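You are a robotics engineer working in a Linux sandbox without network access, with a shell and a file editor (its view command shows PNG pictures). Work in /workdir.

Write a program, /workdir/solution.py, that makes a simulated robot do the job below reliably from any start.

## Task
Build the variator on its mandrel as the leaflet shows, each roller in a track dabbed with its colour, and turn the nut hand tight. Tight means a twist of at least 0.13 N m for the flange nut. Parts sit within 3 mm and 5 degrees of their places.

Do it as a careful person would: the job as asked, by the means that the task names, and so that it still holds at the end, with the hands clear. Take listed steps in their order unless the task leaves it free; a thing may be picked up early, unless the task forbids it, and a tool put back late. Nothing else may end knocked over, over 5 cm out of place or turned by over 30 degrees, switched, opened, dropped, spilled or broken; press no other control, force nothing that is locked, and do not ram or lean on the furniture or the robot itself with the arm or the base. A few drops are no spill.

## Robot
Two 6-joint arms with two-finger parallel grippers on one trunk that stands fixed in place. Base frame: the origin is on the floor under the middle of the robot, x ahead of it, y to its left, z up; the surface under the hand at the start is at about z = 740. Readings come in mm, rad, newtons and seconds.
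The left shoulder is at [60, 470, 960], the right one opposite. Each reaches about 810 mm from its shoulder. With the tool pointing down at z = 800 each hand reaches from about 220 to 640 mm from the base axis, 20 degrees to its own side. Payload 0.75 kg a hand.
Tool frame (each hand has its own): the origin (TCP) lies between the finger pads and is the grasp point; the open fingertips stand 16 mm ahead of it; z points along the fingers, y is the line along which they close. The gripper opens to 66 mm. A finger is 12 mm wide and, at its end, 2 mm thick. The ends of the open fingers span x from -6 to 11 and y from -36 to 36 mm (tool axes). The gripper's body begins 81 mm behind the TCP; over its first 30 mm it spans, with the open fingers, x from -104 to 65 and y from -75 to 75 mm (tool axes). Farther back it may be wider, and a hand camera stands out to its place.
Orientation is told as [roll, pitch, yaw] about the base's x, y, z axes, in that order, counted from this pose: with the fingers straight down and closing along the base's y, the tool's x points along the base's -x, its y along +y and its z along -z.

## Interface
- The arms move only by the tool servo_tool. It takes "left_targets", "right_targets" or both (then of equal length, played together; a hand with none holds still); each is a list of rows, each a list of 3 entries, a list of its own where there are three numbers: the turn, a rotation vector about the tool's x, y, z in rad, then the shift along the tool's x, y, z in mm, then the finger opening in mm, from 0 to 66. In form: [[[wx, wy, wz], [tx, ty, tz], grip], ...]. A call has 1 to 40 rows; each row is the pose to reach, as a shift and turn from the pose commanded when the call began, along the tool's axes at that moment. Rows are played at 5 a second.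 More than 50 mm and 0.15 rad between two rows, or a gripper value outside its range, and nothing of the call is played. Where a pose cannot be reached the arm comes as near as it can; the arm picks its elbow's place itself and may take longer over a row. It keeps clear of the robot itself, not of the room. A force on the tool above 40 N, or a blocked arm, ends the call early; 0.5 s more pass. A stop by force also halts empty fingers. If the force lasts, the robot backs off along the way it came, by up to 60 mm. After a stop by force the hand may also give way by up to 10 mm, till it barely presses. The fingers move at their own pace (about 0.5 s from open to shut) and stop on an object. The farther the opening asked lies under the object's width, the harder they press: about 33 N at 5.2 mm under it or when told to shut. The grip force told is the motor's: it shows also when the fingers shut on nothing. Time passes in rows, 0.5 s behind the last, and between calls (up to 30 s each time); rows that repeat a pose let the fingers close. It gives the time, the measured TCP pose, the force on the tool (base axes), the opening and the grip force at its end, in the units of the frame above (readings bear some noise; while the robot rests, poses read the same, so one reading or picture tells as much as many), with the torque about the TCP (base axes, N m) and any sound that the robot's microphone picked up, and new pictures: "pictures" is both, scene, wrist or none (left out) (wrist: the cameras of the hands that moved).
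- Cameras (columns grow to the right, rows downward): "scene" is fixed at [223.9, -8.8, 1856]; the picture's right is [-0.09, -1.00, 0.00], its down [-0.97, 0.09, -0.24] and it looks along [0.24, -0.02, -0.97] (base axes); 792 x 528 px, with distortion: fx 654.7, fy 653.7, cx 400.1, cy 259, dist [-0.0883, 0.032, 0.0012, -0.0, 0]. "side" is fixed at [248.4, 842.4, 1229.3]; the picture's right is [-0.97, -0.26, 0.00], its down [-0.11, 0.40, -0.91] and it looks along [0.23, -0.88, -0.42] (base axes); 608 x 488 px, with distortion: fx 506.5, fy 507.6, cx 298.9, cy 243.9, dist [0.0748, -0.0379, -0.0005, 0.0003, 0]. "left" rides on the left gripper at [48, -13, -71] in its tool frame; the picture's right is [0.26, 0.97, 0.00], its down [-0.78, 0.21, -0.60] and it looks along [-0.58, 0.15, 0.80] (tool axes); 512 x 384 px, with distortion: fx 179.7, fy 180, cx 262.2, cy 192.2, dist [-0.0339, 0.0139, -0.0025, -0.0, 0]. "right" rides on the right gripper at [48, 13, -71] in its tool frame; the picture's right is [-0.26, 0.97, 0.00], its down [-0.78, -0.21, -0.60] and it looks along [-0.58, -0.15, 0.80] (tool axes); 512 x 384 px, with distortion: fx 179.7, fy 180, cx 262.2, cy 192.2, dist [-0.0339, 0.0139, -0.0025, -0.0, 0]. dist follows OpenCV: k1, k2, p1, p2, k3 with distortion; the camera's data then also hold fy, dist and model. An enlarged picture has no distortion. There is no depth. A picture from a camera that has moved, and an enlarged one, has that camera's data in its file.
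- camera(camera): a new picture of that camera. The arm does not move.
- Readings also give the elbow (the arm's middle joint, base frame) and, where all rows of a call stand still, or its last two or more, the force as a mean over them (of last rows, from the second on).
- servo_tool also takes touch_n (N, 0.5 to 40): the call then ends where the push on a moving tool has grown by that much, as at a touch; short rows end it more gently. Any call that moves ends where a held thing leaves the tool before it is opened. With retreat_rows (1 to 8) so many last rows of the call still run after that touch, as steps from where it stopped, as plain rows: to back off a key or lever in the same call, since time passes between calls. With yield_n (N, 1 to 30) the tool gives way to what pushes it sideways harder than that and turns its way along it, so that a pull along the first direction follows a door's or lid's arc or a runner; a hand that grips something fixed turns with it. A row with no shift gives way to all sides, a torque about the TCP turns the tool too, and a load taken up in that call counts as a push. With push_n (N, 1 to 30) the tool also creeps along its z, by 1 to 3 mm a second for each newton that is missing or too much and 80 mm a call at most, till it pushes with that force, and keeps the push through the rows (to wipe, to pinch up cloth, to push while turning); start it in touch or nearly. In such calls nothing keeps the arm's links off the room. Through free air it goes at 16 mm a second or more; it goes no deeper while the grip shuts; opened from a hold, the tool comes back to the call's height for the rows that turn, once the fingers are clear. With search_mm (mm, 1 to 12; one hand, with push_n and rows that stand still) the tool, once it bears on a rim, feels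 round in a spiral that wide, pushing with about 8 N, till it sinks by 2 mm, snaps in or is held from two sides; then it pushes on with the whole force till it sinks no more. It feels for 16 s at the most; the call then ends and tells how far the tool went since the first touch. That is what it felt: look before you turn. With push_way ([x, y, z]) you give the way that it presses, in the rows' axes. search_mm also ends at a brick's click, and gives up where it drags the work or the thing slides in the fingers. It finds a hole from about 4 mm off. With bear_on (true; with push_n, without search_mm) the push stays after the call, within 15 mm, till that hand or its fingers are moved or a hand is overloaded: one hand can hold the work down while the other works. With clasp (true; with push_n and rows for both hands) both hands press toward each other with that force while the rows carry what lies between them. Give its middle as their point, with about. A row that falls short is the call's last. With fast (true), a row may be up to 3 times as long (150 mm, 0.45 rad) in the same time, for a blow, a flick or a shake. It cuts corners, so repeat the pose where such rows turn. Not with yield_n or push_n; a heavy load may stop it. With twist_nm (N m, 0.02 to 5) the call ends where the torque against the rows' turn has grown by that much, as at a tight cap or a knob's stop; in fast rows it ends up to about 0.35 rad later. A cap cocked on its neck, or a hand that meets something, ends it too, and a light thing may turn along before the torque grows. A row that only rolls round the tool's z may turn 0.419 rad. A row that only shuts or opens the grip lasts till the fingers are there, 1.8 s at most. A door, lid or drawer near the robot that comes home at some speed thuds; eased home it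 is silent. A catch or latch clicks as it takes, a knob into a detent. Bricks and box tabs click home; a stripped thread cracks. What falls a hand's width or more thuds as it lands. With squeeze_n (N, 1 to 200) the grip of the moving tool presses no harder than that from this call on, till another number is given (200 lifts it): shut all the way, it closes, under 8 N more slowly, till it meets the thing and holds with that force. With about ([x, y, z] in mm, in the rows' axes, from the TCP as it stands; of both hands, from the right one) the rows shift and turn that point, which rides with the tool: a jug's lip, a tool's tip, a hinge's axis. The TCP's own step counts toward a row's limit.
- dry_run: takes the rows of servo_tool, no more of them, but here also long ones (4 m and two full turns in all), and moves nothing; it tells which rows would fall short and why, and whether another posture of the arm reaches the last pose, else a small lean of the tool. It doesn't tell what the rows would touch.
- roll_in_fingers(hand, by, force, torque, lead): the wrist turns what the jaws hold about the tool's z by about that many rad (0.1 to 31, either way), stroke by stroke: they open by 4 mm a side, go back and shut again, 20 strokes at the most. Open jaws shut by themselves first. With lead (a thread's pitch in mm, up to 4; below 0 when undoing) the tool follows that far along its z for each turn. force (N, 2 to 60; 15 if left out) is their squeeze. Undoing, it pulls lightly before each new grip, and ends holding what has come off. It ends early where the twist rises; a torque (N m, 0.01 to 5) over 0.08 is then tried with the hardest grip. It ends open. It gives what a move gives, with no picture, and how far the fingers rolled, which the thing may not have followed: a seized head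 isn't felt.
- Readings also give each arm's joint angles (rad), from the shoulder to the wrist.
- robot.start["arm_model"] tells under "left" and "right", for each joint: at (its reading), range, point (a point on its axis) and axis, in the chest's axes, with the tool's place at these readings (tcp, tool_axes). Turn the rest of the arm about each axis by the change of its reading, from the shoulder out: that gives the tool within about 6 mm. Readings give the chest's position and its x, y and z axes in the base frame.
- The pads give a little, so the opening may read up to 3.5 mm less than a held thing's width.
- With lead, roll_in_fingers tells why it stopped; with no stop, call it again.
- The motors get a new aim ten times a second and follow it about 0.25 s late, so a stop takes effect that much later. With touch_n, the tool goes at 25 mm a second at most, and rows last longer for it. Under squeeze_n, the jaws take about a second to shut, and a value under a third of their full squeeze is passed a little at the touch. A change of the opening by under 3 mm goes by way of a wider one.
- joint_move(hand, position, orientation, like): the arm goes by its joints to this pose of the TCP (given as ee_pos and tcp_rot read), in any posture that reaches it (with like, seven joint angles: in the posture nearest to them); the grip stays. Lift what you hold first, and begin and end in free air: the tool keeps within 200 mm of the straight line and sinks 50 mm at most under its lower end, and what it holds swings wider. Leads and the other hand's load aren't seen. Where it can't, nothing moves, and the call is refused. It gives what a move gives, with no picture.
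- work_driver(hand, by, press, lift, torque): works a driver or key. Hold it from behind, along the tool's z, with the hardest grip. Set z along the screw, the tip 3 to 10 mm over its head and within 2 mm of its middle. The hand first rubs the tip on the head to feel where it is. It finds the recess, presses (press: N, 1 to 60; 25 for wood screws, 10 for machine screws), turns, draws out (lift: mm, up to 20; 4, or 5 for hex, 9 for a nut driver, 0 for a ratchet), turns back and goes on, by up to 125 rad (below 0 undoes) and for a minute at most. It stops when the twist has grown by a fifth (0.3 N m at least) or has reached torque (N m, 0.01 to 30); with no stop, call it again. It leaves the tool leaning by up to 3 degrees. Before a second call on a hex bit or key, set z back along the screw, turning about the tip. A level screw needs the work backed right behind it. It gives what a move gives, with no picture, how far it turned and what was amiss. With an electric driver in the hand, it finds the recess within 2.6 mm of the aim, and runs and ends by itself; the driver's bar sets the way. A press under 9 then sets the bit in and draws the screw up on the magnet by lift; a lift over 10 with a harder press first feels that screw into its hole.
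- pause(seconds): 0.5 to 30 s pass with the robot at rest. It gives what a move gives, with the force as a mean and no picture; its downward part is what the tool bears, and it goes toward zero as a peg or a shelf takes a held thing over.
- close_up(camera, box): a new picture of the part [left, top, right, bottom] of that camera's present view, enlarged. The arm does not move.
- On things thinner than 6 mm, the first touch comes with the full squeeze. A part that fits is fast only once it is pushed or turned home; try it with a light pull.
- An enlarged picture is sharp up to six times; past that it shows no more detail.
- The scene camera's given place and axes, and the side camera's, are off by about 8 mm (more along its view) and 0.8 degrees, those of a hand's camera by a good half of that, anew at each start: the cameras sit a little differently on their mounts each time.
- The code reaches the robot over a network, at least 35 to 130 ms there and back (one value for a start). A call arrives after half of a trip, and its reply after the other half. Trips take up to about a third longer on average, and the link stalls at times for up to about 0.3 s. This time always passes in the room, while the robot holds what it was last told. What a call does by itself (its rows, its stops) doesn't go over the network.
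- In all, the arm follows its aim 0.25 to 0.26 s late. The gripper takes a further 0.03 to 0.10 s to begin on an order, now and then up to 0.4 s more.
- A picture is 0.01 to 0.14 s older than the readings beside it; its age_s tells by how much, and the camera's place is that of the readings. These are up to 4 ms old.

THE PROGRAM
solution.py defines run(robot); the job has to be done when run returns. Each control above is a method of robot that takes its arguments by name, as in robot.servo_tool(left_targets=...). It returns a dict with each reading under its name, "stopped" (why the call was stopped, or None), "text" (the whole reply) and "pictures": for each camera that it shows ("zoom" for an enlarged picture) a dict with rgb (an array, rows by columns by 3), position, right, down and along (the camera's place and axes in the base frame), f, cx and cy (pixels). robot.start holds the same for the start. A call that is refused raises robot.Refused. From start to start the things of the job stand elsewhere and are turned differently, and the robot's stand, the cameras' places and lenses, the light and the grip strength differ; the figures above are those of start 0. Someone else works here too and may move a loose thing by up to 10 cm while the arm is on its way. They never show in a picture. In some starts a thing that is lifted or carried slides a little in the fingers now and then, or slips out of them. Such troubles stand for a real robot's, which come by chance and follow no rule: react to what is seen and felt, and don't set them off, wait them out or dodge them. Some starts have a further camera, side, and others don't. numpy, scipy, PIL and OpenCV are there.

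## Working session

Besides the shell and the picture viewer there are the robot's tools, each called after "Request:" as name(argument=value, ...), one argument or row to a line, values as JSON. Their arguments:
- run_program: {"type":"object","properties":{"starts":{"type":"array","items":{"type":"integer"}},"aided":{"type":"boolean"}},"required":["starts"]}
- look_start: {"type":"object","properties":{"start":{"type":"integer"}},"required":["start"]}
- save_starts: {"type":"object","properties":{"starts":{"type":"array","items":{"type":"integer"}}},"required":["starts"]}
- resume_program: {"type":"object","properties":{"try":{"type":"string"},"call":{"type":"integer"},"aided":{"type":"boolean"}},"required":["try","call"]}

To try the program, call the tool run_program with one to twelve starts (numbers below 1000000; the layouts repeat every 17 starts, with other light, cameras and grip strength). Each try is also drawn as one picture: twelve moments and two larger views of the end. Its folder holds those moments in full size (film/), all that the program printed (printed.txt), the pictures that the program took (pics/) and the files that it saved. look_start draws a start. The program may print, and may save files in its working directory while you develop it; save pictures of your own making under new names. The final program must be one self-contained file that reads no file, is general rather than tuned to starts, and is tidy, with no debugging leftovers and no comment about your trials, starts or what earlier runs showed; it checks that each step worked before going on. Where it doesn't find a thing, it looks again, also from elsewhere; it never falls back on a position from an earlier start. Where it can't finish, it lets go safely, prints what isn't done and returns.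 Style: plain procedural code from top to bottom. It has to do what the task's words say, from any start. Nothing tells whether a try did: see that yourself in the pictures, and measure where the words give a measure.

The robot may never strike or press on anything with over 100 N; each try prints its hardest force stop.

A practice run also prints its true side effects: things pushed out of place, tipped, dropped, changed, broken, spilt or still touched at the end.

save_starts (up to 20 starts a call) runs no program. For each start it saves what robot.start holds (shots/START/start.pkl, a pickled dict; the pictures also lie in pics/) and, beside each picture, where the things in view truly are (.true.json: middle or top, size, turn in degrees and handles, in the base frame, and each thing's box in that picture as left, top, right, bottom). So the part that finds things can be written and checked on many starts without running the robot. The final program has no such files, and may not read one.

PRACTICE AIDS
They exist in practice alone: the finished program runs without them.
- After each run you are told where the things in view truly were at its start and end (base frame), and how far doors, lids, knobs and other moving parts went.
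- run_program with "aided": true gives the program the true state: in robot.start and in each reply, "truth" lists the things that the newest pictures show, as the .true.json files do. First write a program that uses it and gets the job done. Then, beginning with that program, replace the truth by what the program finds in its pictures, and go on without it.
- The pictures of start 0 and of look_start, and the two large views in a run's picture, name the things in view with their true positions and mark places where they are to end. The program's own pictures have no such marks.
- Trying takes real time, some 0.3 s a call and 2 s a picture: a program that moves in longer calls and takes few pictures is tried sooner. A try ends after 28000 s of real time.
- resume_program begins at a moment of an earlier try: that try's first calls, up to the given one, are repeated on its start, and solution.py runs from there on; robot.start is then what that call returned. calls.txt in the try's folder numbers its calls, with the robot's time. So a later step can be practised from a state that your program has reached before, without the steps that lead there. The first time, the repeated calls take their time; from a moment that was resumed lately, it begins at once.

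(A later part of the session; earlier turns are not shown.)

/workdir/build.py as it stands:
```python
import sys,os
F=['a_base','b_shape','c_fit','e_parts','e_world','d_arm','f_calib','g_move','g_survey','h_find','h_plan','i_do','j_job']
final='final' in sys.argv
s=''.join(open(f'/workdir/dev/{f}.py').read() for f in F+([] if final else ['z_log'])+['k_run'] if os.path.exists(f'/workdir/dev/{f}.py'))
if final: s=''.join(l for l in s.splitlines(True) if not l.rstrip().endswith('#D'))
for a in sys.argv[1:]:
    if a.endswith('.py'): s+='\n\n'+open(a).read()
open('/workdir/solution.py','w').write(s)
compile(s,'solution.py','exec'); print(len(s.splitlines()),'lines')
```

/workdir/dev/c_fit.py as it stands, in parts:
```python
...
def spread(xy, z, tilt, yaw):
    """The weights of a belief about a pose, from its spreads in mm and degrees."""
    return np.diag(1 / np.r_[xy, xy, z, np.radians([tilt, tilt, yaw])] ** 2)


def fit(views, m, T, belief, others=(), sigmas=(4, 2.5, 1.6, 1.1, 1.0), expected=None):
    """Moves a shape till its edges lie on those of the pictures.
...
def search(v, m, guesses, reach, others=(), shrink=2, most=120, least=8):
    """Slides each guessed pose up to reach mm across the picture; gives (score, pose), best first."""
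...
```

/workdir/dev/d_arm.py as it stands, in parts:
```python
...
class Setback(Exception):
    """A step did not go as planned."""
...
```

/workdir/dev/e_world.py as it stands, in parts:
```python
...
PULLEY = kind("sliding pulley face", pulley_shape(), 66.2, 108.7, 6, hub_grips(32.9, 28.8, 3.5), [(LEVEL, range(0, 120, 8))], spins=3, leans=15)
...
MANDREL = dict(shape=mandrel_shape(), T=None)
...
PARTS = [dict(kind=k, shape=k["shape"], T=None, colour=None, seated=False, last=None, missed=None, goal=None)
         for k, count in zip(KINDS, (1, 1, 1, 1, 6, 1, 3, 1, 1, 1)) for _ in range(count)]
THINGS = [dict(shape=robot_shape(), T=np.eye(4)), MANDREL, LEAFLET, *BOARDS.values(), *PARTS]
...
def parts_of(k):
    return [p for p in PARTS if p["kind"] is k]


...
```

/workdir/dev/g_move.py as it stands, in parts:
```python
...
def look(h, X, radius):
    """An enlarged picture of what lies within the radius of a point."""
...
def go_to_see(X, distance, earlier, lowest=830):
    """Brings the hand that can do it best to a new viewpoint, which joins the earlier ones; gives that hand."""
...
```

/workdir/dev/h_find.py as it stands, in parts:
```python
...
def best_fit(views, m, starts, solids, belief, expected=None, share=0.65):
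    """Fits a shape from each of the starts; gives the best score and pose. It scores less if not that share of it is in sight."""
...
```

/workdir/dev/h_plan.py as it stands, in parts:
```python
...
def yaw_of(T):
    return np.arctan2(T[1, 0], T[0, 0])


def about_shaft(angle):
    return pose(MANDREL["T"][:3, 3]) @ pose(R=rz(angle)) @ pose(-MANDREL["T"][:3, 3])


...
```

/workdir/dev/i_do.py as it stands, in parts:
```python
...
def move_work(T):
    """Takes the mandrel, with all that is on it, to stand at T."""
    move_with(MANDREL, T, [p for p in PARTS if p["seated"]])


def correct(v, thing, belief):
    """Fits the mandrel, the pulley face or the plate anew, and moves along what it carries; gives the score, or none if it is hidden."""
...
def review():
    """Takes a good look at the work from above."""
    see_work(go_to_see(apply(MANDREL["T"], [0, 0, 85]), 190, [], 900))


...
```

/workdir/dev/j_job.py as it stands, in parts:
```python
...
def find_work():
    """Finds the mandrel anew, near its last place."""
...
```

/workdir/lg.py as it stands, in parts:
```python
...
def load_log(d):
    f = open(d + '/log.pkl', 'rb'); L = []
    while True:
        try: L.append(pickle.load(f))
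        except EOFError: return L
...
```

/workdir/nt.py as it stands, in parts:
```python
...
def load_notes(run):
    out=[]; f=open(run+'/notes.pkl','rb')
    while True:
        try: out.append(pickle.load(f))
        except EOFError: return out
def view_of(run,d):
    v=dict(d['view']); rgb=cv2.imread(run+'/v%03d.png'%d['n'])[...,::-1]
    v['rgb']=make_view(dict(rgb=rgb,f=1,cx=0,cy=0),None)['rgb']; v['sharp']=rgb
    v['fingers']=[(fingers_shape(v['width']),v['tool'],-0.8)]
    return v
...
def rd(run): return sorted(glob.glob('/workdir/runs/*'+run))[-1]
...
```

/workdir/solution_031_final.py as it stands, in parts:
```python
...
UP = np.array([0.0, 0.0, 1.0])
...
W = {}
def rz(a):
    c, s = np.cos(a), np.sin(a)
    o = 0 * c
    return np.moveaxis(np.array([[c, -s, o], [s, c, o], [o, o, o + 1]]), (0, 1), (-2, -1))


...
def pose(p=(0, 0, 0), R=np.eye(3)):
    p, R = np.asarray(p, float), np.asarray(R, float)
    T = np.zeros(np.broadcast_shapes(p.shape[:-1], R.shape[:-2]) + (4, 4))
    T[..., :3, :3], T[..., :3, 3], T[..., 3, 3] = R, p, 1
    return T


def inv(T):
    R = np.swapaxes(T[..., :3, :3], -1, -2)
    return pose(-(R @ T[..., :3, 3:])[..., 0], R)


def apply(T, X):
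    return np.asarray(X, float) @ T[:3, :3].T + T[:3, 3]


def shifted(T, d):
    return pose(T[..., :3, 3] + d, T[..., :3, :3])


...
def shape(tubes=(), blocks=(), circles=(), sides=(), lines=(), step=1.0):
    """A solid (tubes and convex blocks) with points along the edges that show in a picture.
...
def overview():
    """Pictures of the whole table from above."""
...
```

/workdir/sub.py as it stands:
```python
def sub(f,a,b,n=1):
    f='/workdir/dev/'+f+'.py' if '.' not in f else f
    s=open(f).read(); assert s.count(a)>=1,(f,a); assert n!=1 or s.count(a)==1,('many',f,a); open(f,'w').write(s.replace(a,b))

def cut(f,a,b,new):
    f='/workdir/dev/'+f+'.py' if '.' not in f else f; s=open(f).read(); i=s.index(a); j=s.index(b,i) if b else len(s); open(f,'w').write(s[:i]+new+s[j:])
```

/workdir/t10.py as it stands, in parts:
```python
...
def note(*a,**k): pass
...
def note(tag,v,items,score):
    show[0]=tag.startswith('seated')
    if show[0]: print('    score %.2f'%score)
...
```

Request:
run_program(
  starts=[134,135,138,140],
  aided=true,
)

```text
start 134: the program ran to its end; ended at 799 s after 500 calls; force stops 0; side effects: none; picture: runs/034_start134/film.png
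truly, at the start (base frame, mm): variator mandrel middle [463.0, 112.0, 809.0], turned -90.0 degrees; copper shim middle [367.0, 480.0, 758.0], turned -94.0 degrees; pulley boss middle [308.0, 34.0, 763.0], turned -38.0 degrees; red restrictor ring middle [357.0, 341.0, 759.0], turned -94.0 degrees; sliding pulley face middle [514.0, 310.0, 771.0], turned -5.0 degrees; yellow roller middle [362.0, -94.0, 758.0], turned 180.0 degrees; blue roller middle [407.0, -94.0, 758.0], turned 180.0 degrees; yellow roller middle [362.0, -142.0, 758.0], turned 180.0 degrees; blue roller middle [407.0, -142.0, 758.0], turned 180.0 degrees; yellow roller middle [362.0, -190.0, 758.0], turned 180.0 degrees; blue roller middle [407.0, -190.0, 758.0], turned 180.0 degrees; ramp plate middle [389.0, -338.0, 749.0], turned 144.0 degrees; nylon slider middle [332.0, -151.0, 756.0], turned -169.0 degrees; nylon slider middle [288.0, -85.0, 747.0], turned -79.0 degrees; nylon slider middle [414.0, 11.0, 747.0], turned 60.0 degrees; starter gear middle [512.0, -232.0, 758.0], turned -90.0 degrees
truly, at the end (base frame, mm): variator mandrel middle [463.0, 112.0, 809.0], turned -90.0 degrees; copper shim middle [463.0, 112.0, 802.0], turned -92.0 degrees; pulley boss middle [463.0, 112.0, 826.0], turned 29.0 degrees; red restrictor ring middle [459.0, 213.0, 742.0], turned 160.0 degrees; sliding pulley face middle [352.0, 212.0, 764.0], turned 9.0 degrees; yellow roller middle [362.0, -94.0, 758.0], turned 180.0 degrees; blue roller middle [407.0, -94.0, 758.0], turned 180.0 degrees; yellow roller middle [362.0, -142.0, 758.0], turned 180.0 degrees; blue roller middle [407.0, -142.0, 758.0], turned 180.0 degrees; yellow roller middle [362.0, -190.0, 758.0], turned 180.0 degrees; blue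 roller middle [407.0, -190.0, 758.0], turned 180.0 degrees; ramp plate middle [389.0, -338.0, 749.0], turned 144.0 degrees; nylon slider middle [332.0, -151.0, 756.0], turned -169.0 degrees; nylon slider middle [288.0, -85.0, 747.0], turned -79.0 degrees; nylon slider middle [414.0, 11.0, 747.0], turned 60.0 degrees; starter gear middle [512.0, -232.0, 758.0], turned -90.0 degrees
Not done: sliding pulley face, roller, ramp plate, nylon slider, starter gear, washer, flange nut, tightening the nut

start 135: the program ran to its end; ended at 872 s after 492 calls; force stops 0; side effects: none; picture: runs/034_start135/film.png
truly, at the start (base frame, mm): variator mandrel middle [529.0, -37.0, 809.0], turned -68.0 degrees; copper shim middle [392.0, 278.0, 758.0], turned -89.0 degrees; pulley boss middle [393.0, 352.0, 763.0], turned -21.0 degrees; red restrictor ring middle [394.0, 138.0, 759.0], turned -89.0 degrees; sliding pulley face middle [564.0, 267.0, 771.0], turned -99.0 degrees; yellow roller middle [329.0, -241.0, 758.0], turned -175.0 degrees; blue roller middle [374.0, -237.0, 758.0], turned -175.0 degrees; yellow roller middle [333.0, -289.0, 758.0], turned -175.0 degrees; blue roller middle [378.0, -285.0, 758.0], turned -175.0 degrees; yellow roller middle [337.0, -337.0, 758.0], turned -175.0 degrees; blue roller middle [382.0, -333.0, 758.0], turned -175.0 degrees; ramp plate middle [616.0, -336.0, 754.0], turned -79.0 degrees; nylon slider middle [567.0, -184.0, 756.0], turned 102.0 degrees; nylon slider middle [413.0, -63.0, 747.0], turned -64.0 degrees; nylon slider middle [366.0, -135.0, 747.0], turned -112.0 degrees; starter gear middle [490.0, -366.0, 758.0], turned -85.0 degrees
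truly, at the end (base frame, mm): variator mandrel middle [537.0, -14.0, 809.0], turned -67.0 degrees; copper shim middle [537.0, -14.0, 802.0], turned 136.0 degrees; pulley boss middle [537.0, -14.0, 826.0], turned -1.0 degrees; red restrictor ring middle [448.0, -15.0, 742.0], turned -176.0 degrees; sliding pulley face middle [438.0, -81.0, 764.0], turned 167.0 degrees; yellow roller middle [329.0, -241.0, 758.0], turned -175.0 degrees; blue roller middle [374.0, -237.0, 758.0], turned -175.0 degrees; yellow roller middle [333.0, -289.0, 758.0], turned -175.0 degrees; blue roller middle [378.0, -285.0, 758.0], turned -175.0 degrees; yellow roller middle [337.0, -337.0, 758.0], turned -175.0 degrees; blue roller middle [382.0, -333.0, 758.0], turned -175.0 degrees; ramp plate middle [616.0, -336.0, 754.0], turned -79.0 degrees; nylon slider middle [567.0, -184.0, 756.0], turned 102.0 degrees; nylon slider middle [405.0, -17.0, 746.0], turned -168.0 degrees; nylon slider middle [366.0, -135.0, 747.0], turned -112.0 degrees; starter gear middle [490.0, -366.0, 758.0], turned -85.0 degrees
Not done: sliding pulley face, roller, ramp plate, nylon slider, starter gear, washer, flange nut, tightening the nut

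start 138: the program ran to its end; ended at 661 s after 382 calls; force stops 0; side effects: none; picture: runs/034_start138/film.png
truly, at the start (base frame, mm): variator mandrel middle [430.0, 78.0, 809.0], turned -97.0 degrees; copper shim middle [266.0, 398.0, 758.0], turned -89.0 degrees; pulley boss middle [267.0, 125.0, 763.0], turned 73.0 degrees; red restrictor ring middle [269.0, 258.0, 759.0], turned -89.0 degrees; sliding pulley face middle [480.0, 325.0, 771.0], turned 170.0 degrees; yellow roller middle [285.0, -113.0, 758.0], turned -176.0 degrees; blue roller middle [330.0, -109.0, 758.0], turned -176.0 degrees; yellow roller middle [289.0, -161.0, 758.0], turned -176.0 degrees; blue roller middle [334.0, -157.0, 758.0], turned -176.0 degrees; yellow roller middle [293.0, -208.0, 758.0], turned -176.0 degrees; blue roller middle [337.0, -205.0, 758.0], turned -176.0 degrees; ramp plate middle [434.0, -129.0, 764.0], turned -86.0 degrees; nylon slider middle [266.0, -337.0, 747.0], turned 61.0 degrees; nylon slider middle [569.0, -120.0, 747.0], turned -69.0 degrees; nylon slider middle [583.0, -271.0, 747.0], turned 87.0 degrees; starter gear middle [445.0, -239.0, 758.0], turned -86.0 degrees
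truly, at the end (base frame, mm): variator mandrel middle [433.0, 88.0, 809.0], turned -95.0 degrees; copper shim middle [433.0, 88.0, 802.0], turned 20.0 degrees; pulley boss middle [433.0, 88.0, 826.0], turned -125.0 degrees; red restrictor ring middle [361.0, 177.0, 742.0], turned -148.0 degrees; sliding pulley face middle [321.0, 144.0, 764.0], turned 169.0 degrees; yellow roller middle [285.0, -113.0, 758.0], turned -176.0 degrees; blue roller middle [330.0, -109.0, 758.0], turned -176.0 degrees; yellow roller middle [289.0, -161.0, 758.0], turned -176.0 degrees; blue roller middle [334.0, -157.0, 758.0], turned -176.0 degrees; yellow roller middle [293.0, -208.0, 758.0], turned -176.0 degrees; blue roller middle [337.0, -205.0, 758.0], turned -176.0 degrees; ramp plate middle [434.0, -129.0, 764.0], turned -86.0 degrees; nylon slider middle [266.0, -337.0, 747.0], turned 61.0 degrees; nylon slider middle [569.0, -120.0, 747.0], turned -69.0 degrees; nylon slider middle [583.0, -271.0, 747.0], turned 87.0 degrees; starter gear middle [445.0, -239.0, 758.0], turned -86.0 degrees
Not done: sliding pulley face, roller, ramp plate, nylon slider, starter gear, washer, flange nut, tightening the nut

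start 140: the program ran to its end; ended at 771 s after 486 calls; force stops 0; side effects: none; picture: runs/034_start140/film.png
truly, at the start (base frame, mm): variator mandrel middle [529.0, 77.0, 809.0], turned -177.0 degrees; copper shim middle [435.0, 386.0, 758.0], turned -97.0 degrees; pulley boss middle [475.0, -26.0, 763.0], turned 99.0 degrees; red restrictor ring middle [417.0, 248.0, 759.0], turned -97.0 degrees; sliding pulley face middle [541.0, 361.0, 772.0], turned -119.0 degrees; yellow roller middle [379.0, -126.0, 758.0], turned 175.0 degrees; blue roller middle [424.0, -131.0, 758.0], turned 175.0 degrees; yellow roller middle [374.0, -174.0, 758.0], turned 175.0 degrees; blue roller middle [419.0, -178.0, 758.0], turned 175.0 degrees; yellow roller middle [370.0, -222.0, 758.0], turned 175.0 degrees; blue roller middle [414.0, -226.0, 758.0], turned 175.0 degrees; ramp plate middle [605.0, -108.0, 756.0], turned 96.0 degrees; nylon slider middle [602.0, -249.0, 756.0], turned -78.0 degrees; nylon slider middle [363.0, -51.0, 747.0], turned -5.0 degrees; nylon slider middle [695.0, -230.0, 747.0], turned -29.0 degrees; starter gear middle [514.0, -278.0, 758.0], turned -95.0 degrees
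truly, at the end (base frame, mm): variator mandrel middle [529.0, 77.0, 809.0], turned -177.0 degrees; copper shim middle [529.0, 77.0, 802.0], turned 35.0 degrees; pulley boss middle [529.0, 77.0, 826.0], turned 45.0 degrees; red restrictor ring middle [442.0, 94.0, 751.0], turned -169.0 degrees; sliding pulley face middle [411.0, 17.0, 765.0], turned -162.0 degrees; yellow roller middle [379.0, -126.0, 758.0], turned 175.0 degrees; blue roller middle [424.0, -131.0, 758.0], turned 175.0 degrees; yellow roller middle [374.0, -174.0, 758.0], turned 175.0 degrees; blue roller middle [419.0, -178.0, 758.0], turned 175.0 degrees; yellow roller middle [370.0, -222.0, 758.0], turned 175.0 degrees; blue roller middle [414.0, -226.0, 758.0], turned 175.0 degrees; ramp plate middle [605.0, -108.0, 756.0], turned 96.0 degrees; nylon slider middle [602.0, -249.0, 756.0], turned -78.0 degrees; nylon slider middle [363.0, -51.0, 747.0], turned -5.0 degrees; nylon slider middle [695.0, -230.0, 747.0], turned -29.0 degrees; starter gear middle [514.0, -278.0, 758.0], turned -95.0 degrees
Not done: sliding pulley face, roller, ramp plate, nylon slider, starter gear, washer, flange nut, tightening the nut
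```

```bash
cd /workdir; for s in 134 135 138 140; do echo == $s; grep -E 'SETBACK|SHOVED|DROPPED|GIVEN|find work|examine p|work mandrel|seated' runs/034_start$s/trace.txt | cut -c1-150 | tail -42; done
```

```text
== 134
 136   189 DROPPED boss 75 [397.24  74.95 941.95]
 136   189 SETBACK dropped
 143   199 examine perch boss v64 0.53
 145   210 examine perch2 boss v65 [0.76 0.59]
 159   231 work mandrel v69 0.85
 176   253 seated boss v70 0.73
 184   266 SHOVED
 186   271 DROPPED red ring 30 [398.49 179.29 908.75]
 186   271 SETBACK dropped
 193   285 seated red ring v74 0.1
 195   289 seated red ring v75 0.23
 197   293 examine perch red ring v76 0.52
 199   303 examine perch2 red ring v77 [0.23 0.12]
 270   402 examine perch red ring v122 0.
 272   405 examine perch red ring v123 0.
 275   417 examine perch red ring v124 0.
 277   422 examine perch red ring v125 0.41
 279   434 examine perch2 red ring v126 [0. 0.]
 279   434 SETBACK the red ring was not found
 281   438 GIVEN UP red ring
 306   476 seated sliding pulley face v131 0.07
 309   482 seated sliding pulley face v132 0.08
 311   489 seated sliding pulley face v133 0.08
 311   489 SETBACK the sliding pulley face is not in its seat
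 317   501 seated sliding pulley face v135 0.07
 319   507 seated sliding pulley face v136 0.07
 321   511 examine perch sliding pulley face v137 0.24
 386   596 seated sliding pulley face v174 0.07
 389   602 seated sliding pulley face v175 0.1
 391   609 seated sliding pulley face v176 0.08
 391   609 SETBACK the sliding pulley face is not in its seat
 397   621 seated sliding pulley face v178 0.07
 399   627 seated sliding pulley face v179 0.06
 401   631 examine perch sliding pulley face v180 0.25
 449   695 SETBACK the sliding pulley face is not where it was
 456   710 seated sliding pulley face v217 0.07
 458   718 seated sliding pulley face v218 0.07
 492   777 seated sliding pulley face v225 0.06
 495   783 seated sliding pulley face v226 0.07
 497   790 seated sliding pulley face v227 0.05
 497   790 SETBACK the sliding pulley face is not in its seat
 499   794 GIVEN UP sliding pulley face
== 135
 103   148 seated copper shim v56 0.28
 105   154 seated copper shim v57 0.18
 107   158 examine perch copper shim v58 0.78
 111   173 examine perch2 copper shim v59 [0.67 0.7 ]
 130   204 work mandrel v63 0.81
 144   224 seated copper shim v64 0.73
 155   252 DROPPED boss 75 [503.98  31.06 932.62]
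 155   252 SETBACK dropped
 162   261 examine perch boss v68 0.66
 164   273 examine perch2 boss v69 [0.73 0.66]
 175   291 work mandrel v73 0.79
 202   326 seated boss v74 0.7
 214   347 SHOVED
 216   354 DROPPED red ring 50 [439.26 -30.27 911.9 ]
 216   354 SETBACK dropped
 223   366 seated red ring v78 0.15
 225   374 seated red ring v79 0.16
 227   379 examine perch red ring v80 0.
 291   469 SETBACK stopped in row 3 (right hand): the arm was blocked (hand on something outside); the commanded pose is now the measured one
 297   480 seated red ring v122 0.11
 300   492 seated red ring v123 0.24
 302   495 examine perch red ring v124 0.41
 304   504 examine perch2 red ring v125 [0. 0.]
 376   610 examine perch red ring v170 0.
 378   614 examine perch red ring v171 0.
 381   626 examine perch red ring v172 0.
 383   630 examine perch red ring v173 0.
 383   630 SETBACK the red ring was not found
 385   639 GIVEN UP red ring
 406   672 seated sliding pulley face v178 0.06
 409   682 seated sliding pulley face v179 0.09
 411   687 seated sliding pulley face v180 0.08
 411   687 SETBACK the sliding pulley face is not in its seat
 417   700 seated sliding pulley face v182 0.12
 419   708 seated sliding pulley face v183 0.1
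 421   712 examine perch sliding pulley face v184 0.17
 482   807 examine perch sliding pulley face v224 0.16
 484   821 examine perch sliding pulley face v225 0.07
 487   841 examine perch sliding pulley face v226 0.1
 489   854 examine perch sliding pulley face v227 0.18
 489   854 SETBACK the sliding pulley face was not found
 491   868 GIVEN UP sliding pulley face
== 138
  93   134 DROPPED copper shim 30 [414.96 102.41 904.56]
  93   134 SETBACK dropped
 100   147 seated copper shim v55 0.21
 102   154 seated copper shim v56 0.24
 104   159 examine perch copper shim v57 0.73
 106   168 examine perch2 copper shim v58 [0.69 0.61]
 118   183 work mandrel v62 0.83
 132   204 seated copper shim v63 0.81
 142   221 DROPPED boss 110 [328.23 106.09 937.44]
 142   221 SETBACK dropped
 149   229 examine perch boss v67 0.38
 151   240 examine perch2 boss v68 [0.66 0.48]
 166   269 work mandrel v72 0.75
 178   285 seated boss v73 0.79
 189   302 SHOVED
 191   307 DROPPED red ring 50 [338.05 163.89 907.63]
 191   307 SETBACK dropped
 198   321 seated red ring v77 0.05
 200   328 seated red ring v78 0.16
 202   332 examine perch red ring v79 0.
 272   420 examine perch red ring v124 0.
 274   423 examine perch red ring v125 0.
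 276   428 examine perch red ring v126 0.
 278   435 examine perch red ring v127 0.27
 278   435 SETBACK the red ring was not found
 280   443 GIVEN UP red ring
 300   471 seated sliding pulley face v132 0.1
 303   477 seated sliding pulley face v133 0.08
 305   485 seated sliding pulley face v134 0.08
 305   485 SETBACK the sliding pulley face is not in its seat
 311   496 seated sliding pulley face v136 0.07
 313   503 seated sliding pulley face v137 0.06
 315   507 examine perch sliding pulley face v138 0.23
 373   588 examine perch sliding pulley face v178 0.19
 375   608 examine perch sliding pulley face v179 0.09
 377   623 examine perch sliding pulley face v180 0.14
 379   640 examine perch sliding pulley face v181 0.2
 379   640 SETBACK the sliding pulley face was not found
 381   656 GIVEN UP sliding pulley face
== 140
  93   135 DROPPED copper shim 75 [502.83 148.29 905.64]
  93   135 SETBACK dropped
 109   160 work mandrel v58 0.85
 120   178 seated copper shim v59 0.73
 122   180 SETBACK the boss is not where it was
 129   191 examine perch boss v62 0.59
 132   210 examine perch2 boss v63 [0.77 0.66]
 146   240 DROPPED boss 110 [510.67 -26.01 936.65]
 146   240 SETBACK dropped
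 153   248 examine perch boss v67 0.22
 155   260 examine perch boss v68 0.22
 212   331 work mandrel v106 0.92
 227   349 work mandrel v108 0.89
 241   372 seated boss v109 0.83
 250   391 SHOVED
 252   397 DROPPED red ring 50 [449.66  92.98 910.16]
 252   397 SETBACK dropped
 259   410 seated red ring v113 0.07
 262   422 seated red ring v114 0.09
 264   426 examine perch red ring v115 0.
 334   517 examine perch red ring v160 0.
 336   521 examine perch red ring v161 0.
 339   535 examine perch red ring v162 0.2
 341   538 examine perch red ring v163 0.39
 343   549 examine perch2 red ring v164 [0. 0.]
 343   549 SETBACK the red ring was not found
 345   553 GIVEN UP red ring
 365   583 seated sliding pulley face v169 0.07
 368   588 seated sliding pulley face v170 0.06
 370   594 seated sliding pulley face v171 0.06
 370   594 SETBACK the sliding pulley face is not in its seat
 376   605 seated sliding pulley face v173 0.06
 379   616 seated sliding pulley face v174 0.06
 381   620 examine perch sliding pulley face v175 0.29
 427   676 SETBACK no way to take the sliding pulley face
 434   697 seated sliding pulley face v211 0.07
 436   702 seated sliding pulley face v212 0.07
 438   707 examine perch sliding pulley face v213 0.28
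 483   758 SETBACK no way to take the sliding pulley face
 485   766 GIVEN UP sliding pulley face
```

```bash
cd /workdir && cat > /tmp/ed12.py <<'E'
import sys; sys.path.insert(0,'/workdir')
from sub import sub,cut
sub('j_job','''    work, sides = apply(MANDREL["T"], [0, 0, 60]), {}
''','''    if any(p["T"] is None and p["goal"] is not None for p in parts_of(k)):
        review()
    work, sides = apply(MANDREL["T"], [0, 0, 60]), {}
''')
sub('j_job','''            views = overview()
            chart''','''            review()
            views = overview()
            chart''')
E
python3 /tmp/ed12.py && cat > /tmp/c5.py <<'E'
import sys; sys.path.insert(0,'/workdir')
from nt import *
import dv
exec(compile(open('/workdir/dev/j_job.py').read(),'dev/j_job.py','exec'),dv.__dict__)
dv.say=lambda *a:None
rng=np.random.default_rng(0)
for name,n in (('034_start134',76),('034_start135',80),('034_start138',79),('034_start140',115),('033_start139',135),('033_start149',197),('033_start139',166),('034_start135',58)):
    run=rd(name); d=[d for d in load_notes(run) if d['n']==n][0]; v=view_of(run,d)
    for t,T in zip(THINGS,d['things']): t['T']=T
    for p in PARTS: p['seated']=p['T'] is not None and p['T'][2,3]>795
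    if '033' in name or n==58: move_work(shifted(about_shaft(0.25)@MANDREL['T'],rz(rng.uniform(0,6))[:,0]*60))
    dv.look=lambda *a:v; dv.go_to_see=lambda *a:'left'
    dv.note=lambda tag,v,it,score,**k: print('   ',tag,np.round(score,2))
    b=MANDREL['T'][:3,3].copy()
    print(name,n,'see_work',correct(v,MANDREL,spread(1,0.2,0.03,1)))
    try: dv.find_work()
    except Setback as e: print(e)
    tr=[t for t in load_log(run)[0]['truth'] if 'mandrel' in t['name']][0]
    print('  ',b,'->',MANDREL['T'][:3,3],round(np.degrees(yaw_of(MANDREL['T']))),tr['centre'],tr['yaw'])
E
python3 /tmp/c5.py 2>&1 | uniq
```

```text
    work mandrel 0.02
034_start134 76 see_work [np.float64(0.015350095631632497)]
    find work 0.07
the mandrel was not found again
   [406.9  148.97 739.81] -> [406.9  148.97 739.81] 103 [463.0, 112.0, 809.0] -90.0
    work mandrel 0.02
034_start135 80 see_work [np.float64(0.02147814149254734)]
    find work 0.46
the mandrel was not found again
   [447.65 -77.48 740.26] -> [447.65 -77.48 740.26] -79 [529.0, -37.0, 809.0] -68.0
    work mandrel 0.03
034_start138 79 see_work [np.float64(0.02678708553759288)]
    find work 0.09
the mandrel was not found again
   [366.91 119.77 739.88] -> [366.91 119.77 739.88] 80 [430.0, 78.0, 809.0] -97.0
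    work mandrel 0.04
034_start140 115 see_work [np.float64(0.04303432313117932)]
    find work 0.15
the mandrel was not found again
   [460.15  45.56 740.2 ] -> [460.15  45.56 740.2 ] -7 [529.0, 77.0, 809.0] -177.0
    work mandrel 0.18
033_start139 135 see_work [np.float64(0.1773092986318545)]
    find work 0.24
the mandrel was not found again
   [326.41  89.6  740.31] -> [326.41  89.6  740.31] 17 [376.0, 126.0, 809.0] -177.0
    work mandrel 0.1
033_start149 197 see_work [np.float64(0.09620680401036065)]
    find work 0.13
the mandrel was not found again
   [356.09  78.7  740.43] -> [356.09  78.7  740.43] 15 [358.0, 22.0, 809.0] 1.0
    work mandrel 0.04
033_start139 166 see_work [np.float64(0.03513175945936365)]
    find work 0.22
the mandrel was not found again
   [431.35 141.79 740.15] -> [431.35 141.79 740.15] 18 [376.0, 126.0, 809.0] -177.0
    work mandrel 0.05
034_start135 58 see_work [np.float64(0.05035860946115786)]
    find work 0.16
the mandrel was not found again
   [588.42 -31.93 740.02] -> [588.42 -31.93 740.02] -53 [529.0, -37.0, 809.0] -68.0
```

```bash
cd /workdir && cat > /tmp/ed13.py <<'E'
import sys; sys.path.insert(0,'/workdir')
from sub import sub,cut
cut('j_job','def find_work','def find_again','''def find_work():
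    """Finds the mandrel anew near its last place: first the widest circles of the work, then how the base is turned."""
    m, earlier = MANDREL["shape"], []
    loaded = [(p["shape"], inv(MANDREL["T"]) @ p["T"]) for p in PARTS if p["seated"]]
    rims = [(52.1, 102.5), (55.4, 102.5)] if parts_of(PULLEY)[0]["seated"] else [(59.16, 50.29)]
    circles = shape(tubes=[(0, 5, rims[0][1] - 1, rims[0][1])], circles=rims, step=2)
    places = [shifted(MANDREL["T"], (x, y, 0)) for x in range(-120, 121, 20) for y in range(-120, 121, 20)]
    for _ in range(4):
        X, fits = MANDREL["T"][:3, 3] + 45 * UP, [(0, None)]
        v = look(go_to_see(X, 270, earlier, 935), X, 190)
        for _, S in search(v, circles, places, 14, shrink=3, least=60)[:4]:
            S = fit([v], circles, S, spread(10, 0.2, 0.03, 0.1))[0]
            solids = [(s, S @ on) for s, on in loaded]
            turns = search(v, m, [S @ pose(R=rz(a)) for a in np.radians(np.arange(-90, 90, 3))], 1, solids, 3)
            fits += [best_fit([v], m, [T], solids, spread(2, 0.2, 0.03, 5), share=0.1) for _, T in turns[:2]]
        score, T = max(fits, key=lambda f: f[0])
        note("find work", v, [(m, T)] * (T is not None), score)  #D
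        if score > 0.45:
            W["work in doubt"] = False
            return move_work(T)
    raise Setback("the mandrel was not found again")


''')
E
python3 /tmp/ed13.py; python3 /tmp/c5.py 2>&1 | uniq | grep -v 'work mandrel'
```

```text
034_start134 76 see_work [np.float64(0.015350095631632497)]
    find work 0.78
   [406.9  148.97 739.81] -> [461.81 106.09 740.04] 90 [463.0, 112.0, 809.0] -90.0
034_start135 80 see_work [np.float64(0.02147814149254734)]
    find work 0.75
   [447.65 -77.48 740.26] -> [528.88 -38.21 740.36] -68 [529.0, -37.0, 809.0] -68.0
034_start138 79 see_work [np.float64(0.02678708553759288)]
    find work 0.75
   [366.91 119.77 739.88] -> [430.85  75.14 740.17] 83 [430.0, 78.0, 809.0] -97.0
034_start140 115 see_work [np.float64(0.04303432313117932)]
    find work 0.72
   [460.15  45.56 740.2 ] -> [525.94  77.2  740.24] 3 [529.0, 77.0, 809.0] -177.0
033_start139 135 see_work [np.float64(0.1773092986318545)]
    find work 0.27
the mandrel was not found again
   [326.41  89.6  740.31] -> [326.41  89.6  740.31] 17 [376.0, 126.0, 809.0] -177.0
033_start149 197 see_work [np.float64(0.09620680401036065)]
    find work 0.51
   [356.09  78.7  740.43] -> [359.25  19.14 740.37] 1 [358.0, 22.0, 809.0] 1.0
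033_start139 166 see_work [np.float64(0.03513175945936365)]
    find work 0.48
   [431.35 141.79 740.15] -> [372.31 128.76 740.35] 84 [376.0, 126.0, 809.0] -177.0
034_start135 58 see_work [np.float64(0.05035860946115786)]
    find work 0.77
   [588.42 -31.93 740.02] -> [528.91 -38.21 740.53] -68 [529.0, -37.0, 809.0] -68.0
```

```bash
cd /workdir && python3 - <<'E'
from sub import sub
sub('j_job','np.arange(-90, 90, 3))], 1, solids, 3)','np.arange(-45, 46, 3))], 1, solids, 3)')
sub('j_job','''        if score > 0.45:
            W["work in doubt"] = False''','''        if score > 0.5:
            W["work in doubt"] = False''')
E
python3 build.py && rm -rf dev_bak_035 && cp -r dev dev_bak_035; python3 - <<'E'
import ast,builtins
src=open('/workdir/solution.py').read(); t=ast.parse(src)
names={n.id for n in ast.walk(t) if isinstance(n,ast.Name) and isinstance(n.ctx,ast.Load)}
defs={n.id for n in ast.walk(t) if isinstance(n,ast.Name) and isinstance(n.ctx,ast.Store)}|{n.name for n in ast.walk(t) if isinstance(n,(ast.FunctionDef,ast.ClassDef,ast.ExceptHandler))}|{n.arg for n in ast.walk(t) if isinstance(n,ast.arg)}|{(a.asname or a.name) for n in ast.walk(t) if isinstance(n,(ast.Import,ast.ImportFrom)) for a in n.names}
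print('undefined',names-defs-set(dir(builtins)))
print('unused',{n.name for n in t.body if isinstance(n,ast.FunctionDef)}-names)
E
```

```text
2460 lines
undefined set()
unused {'run', 'resume'}
```

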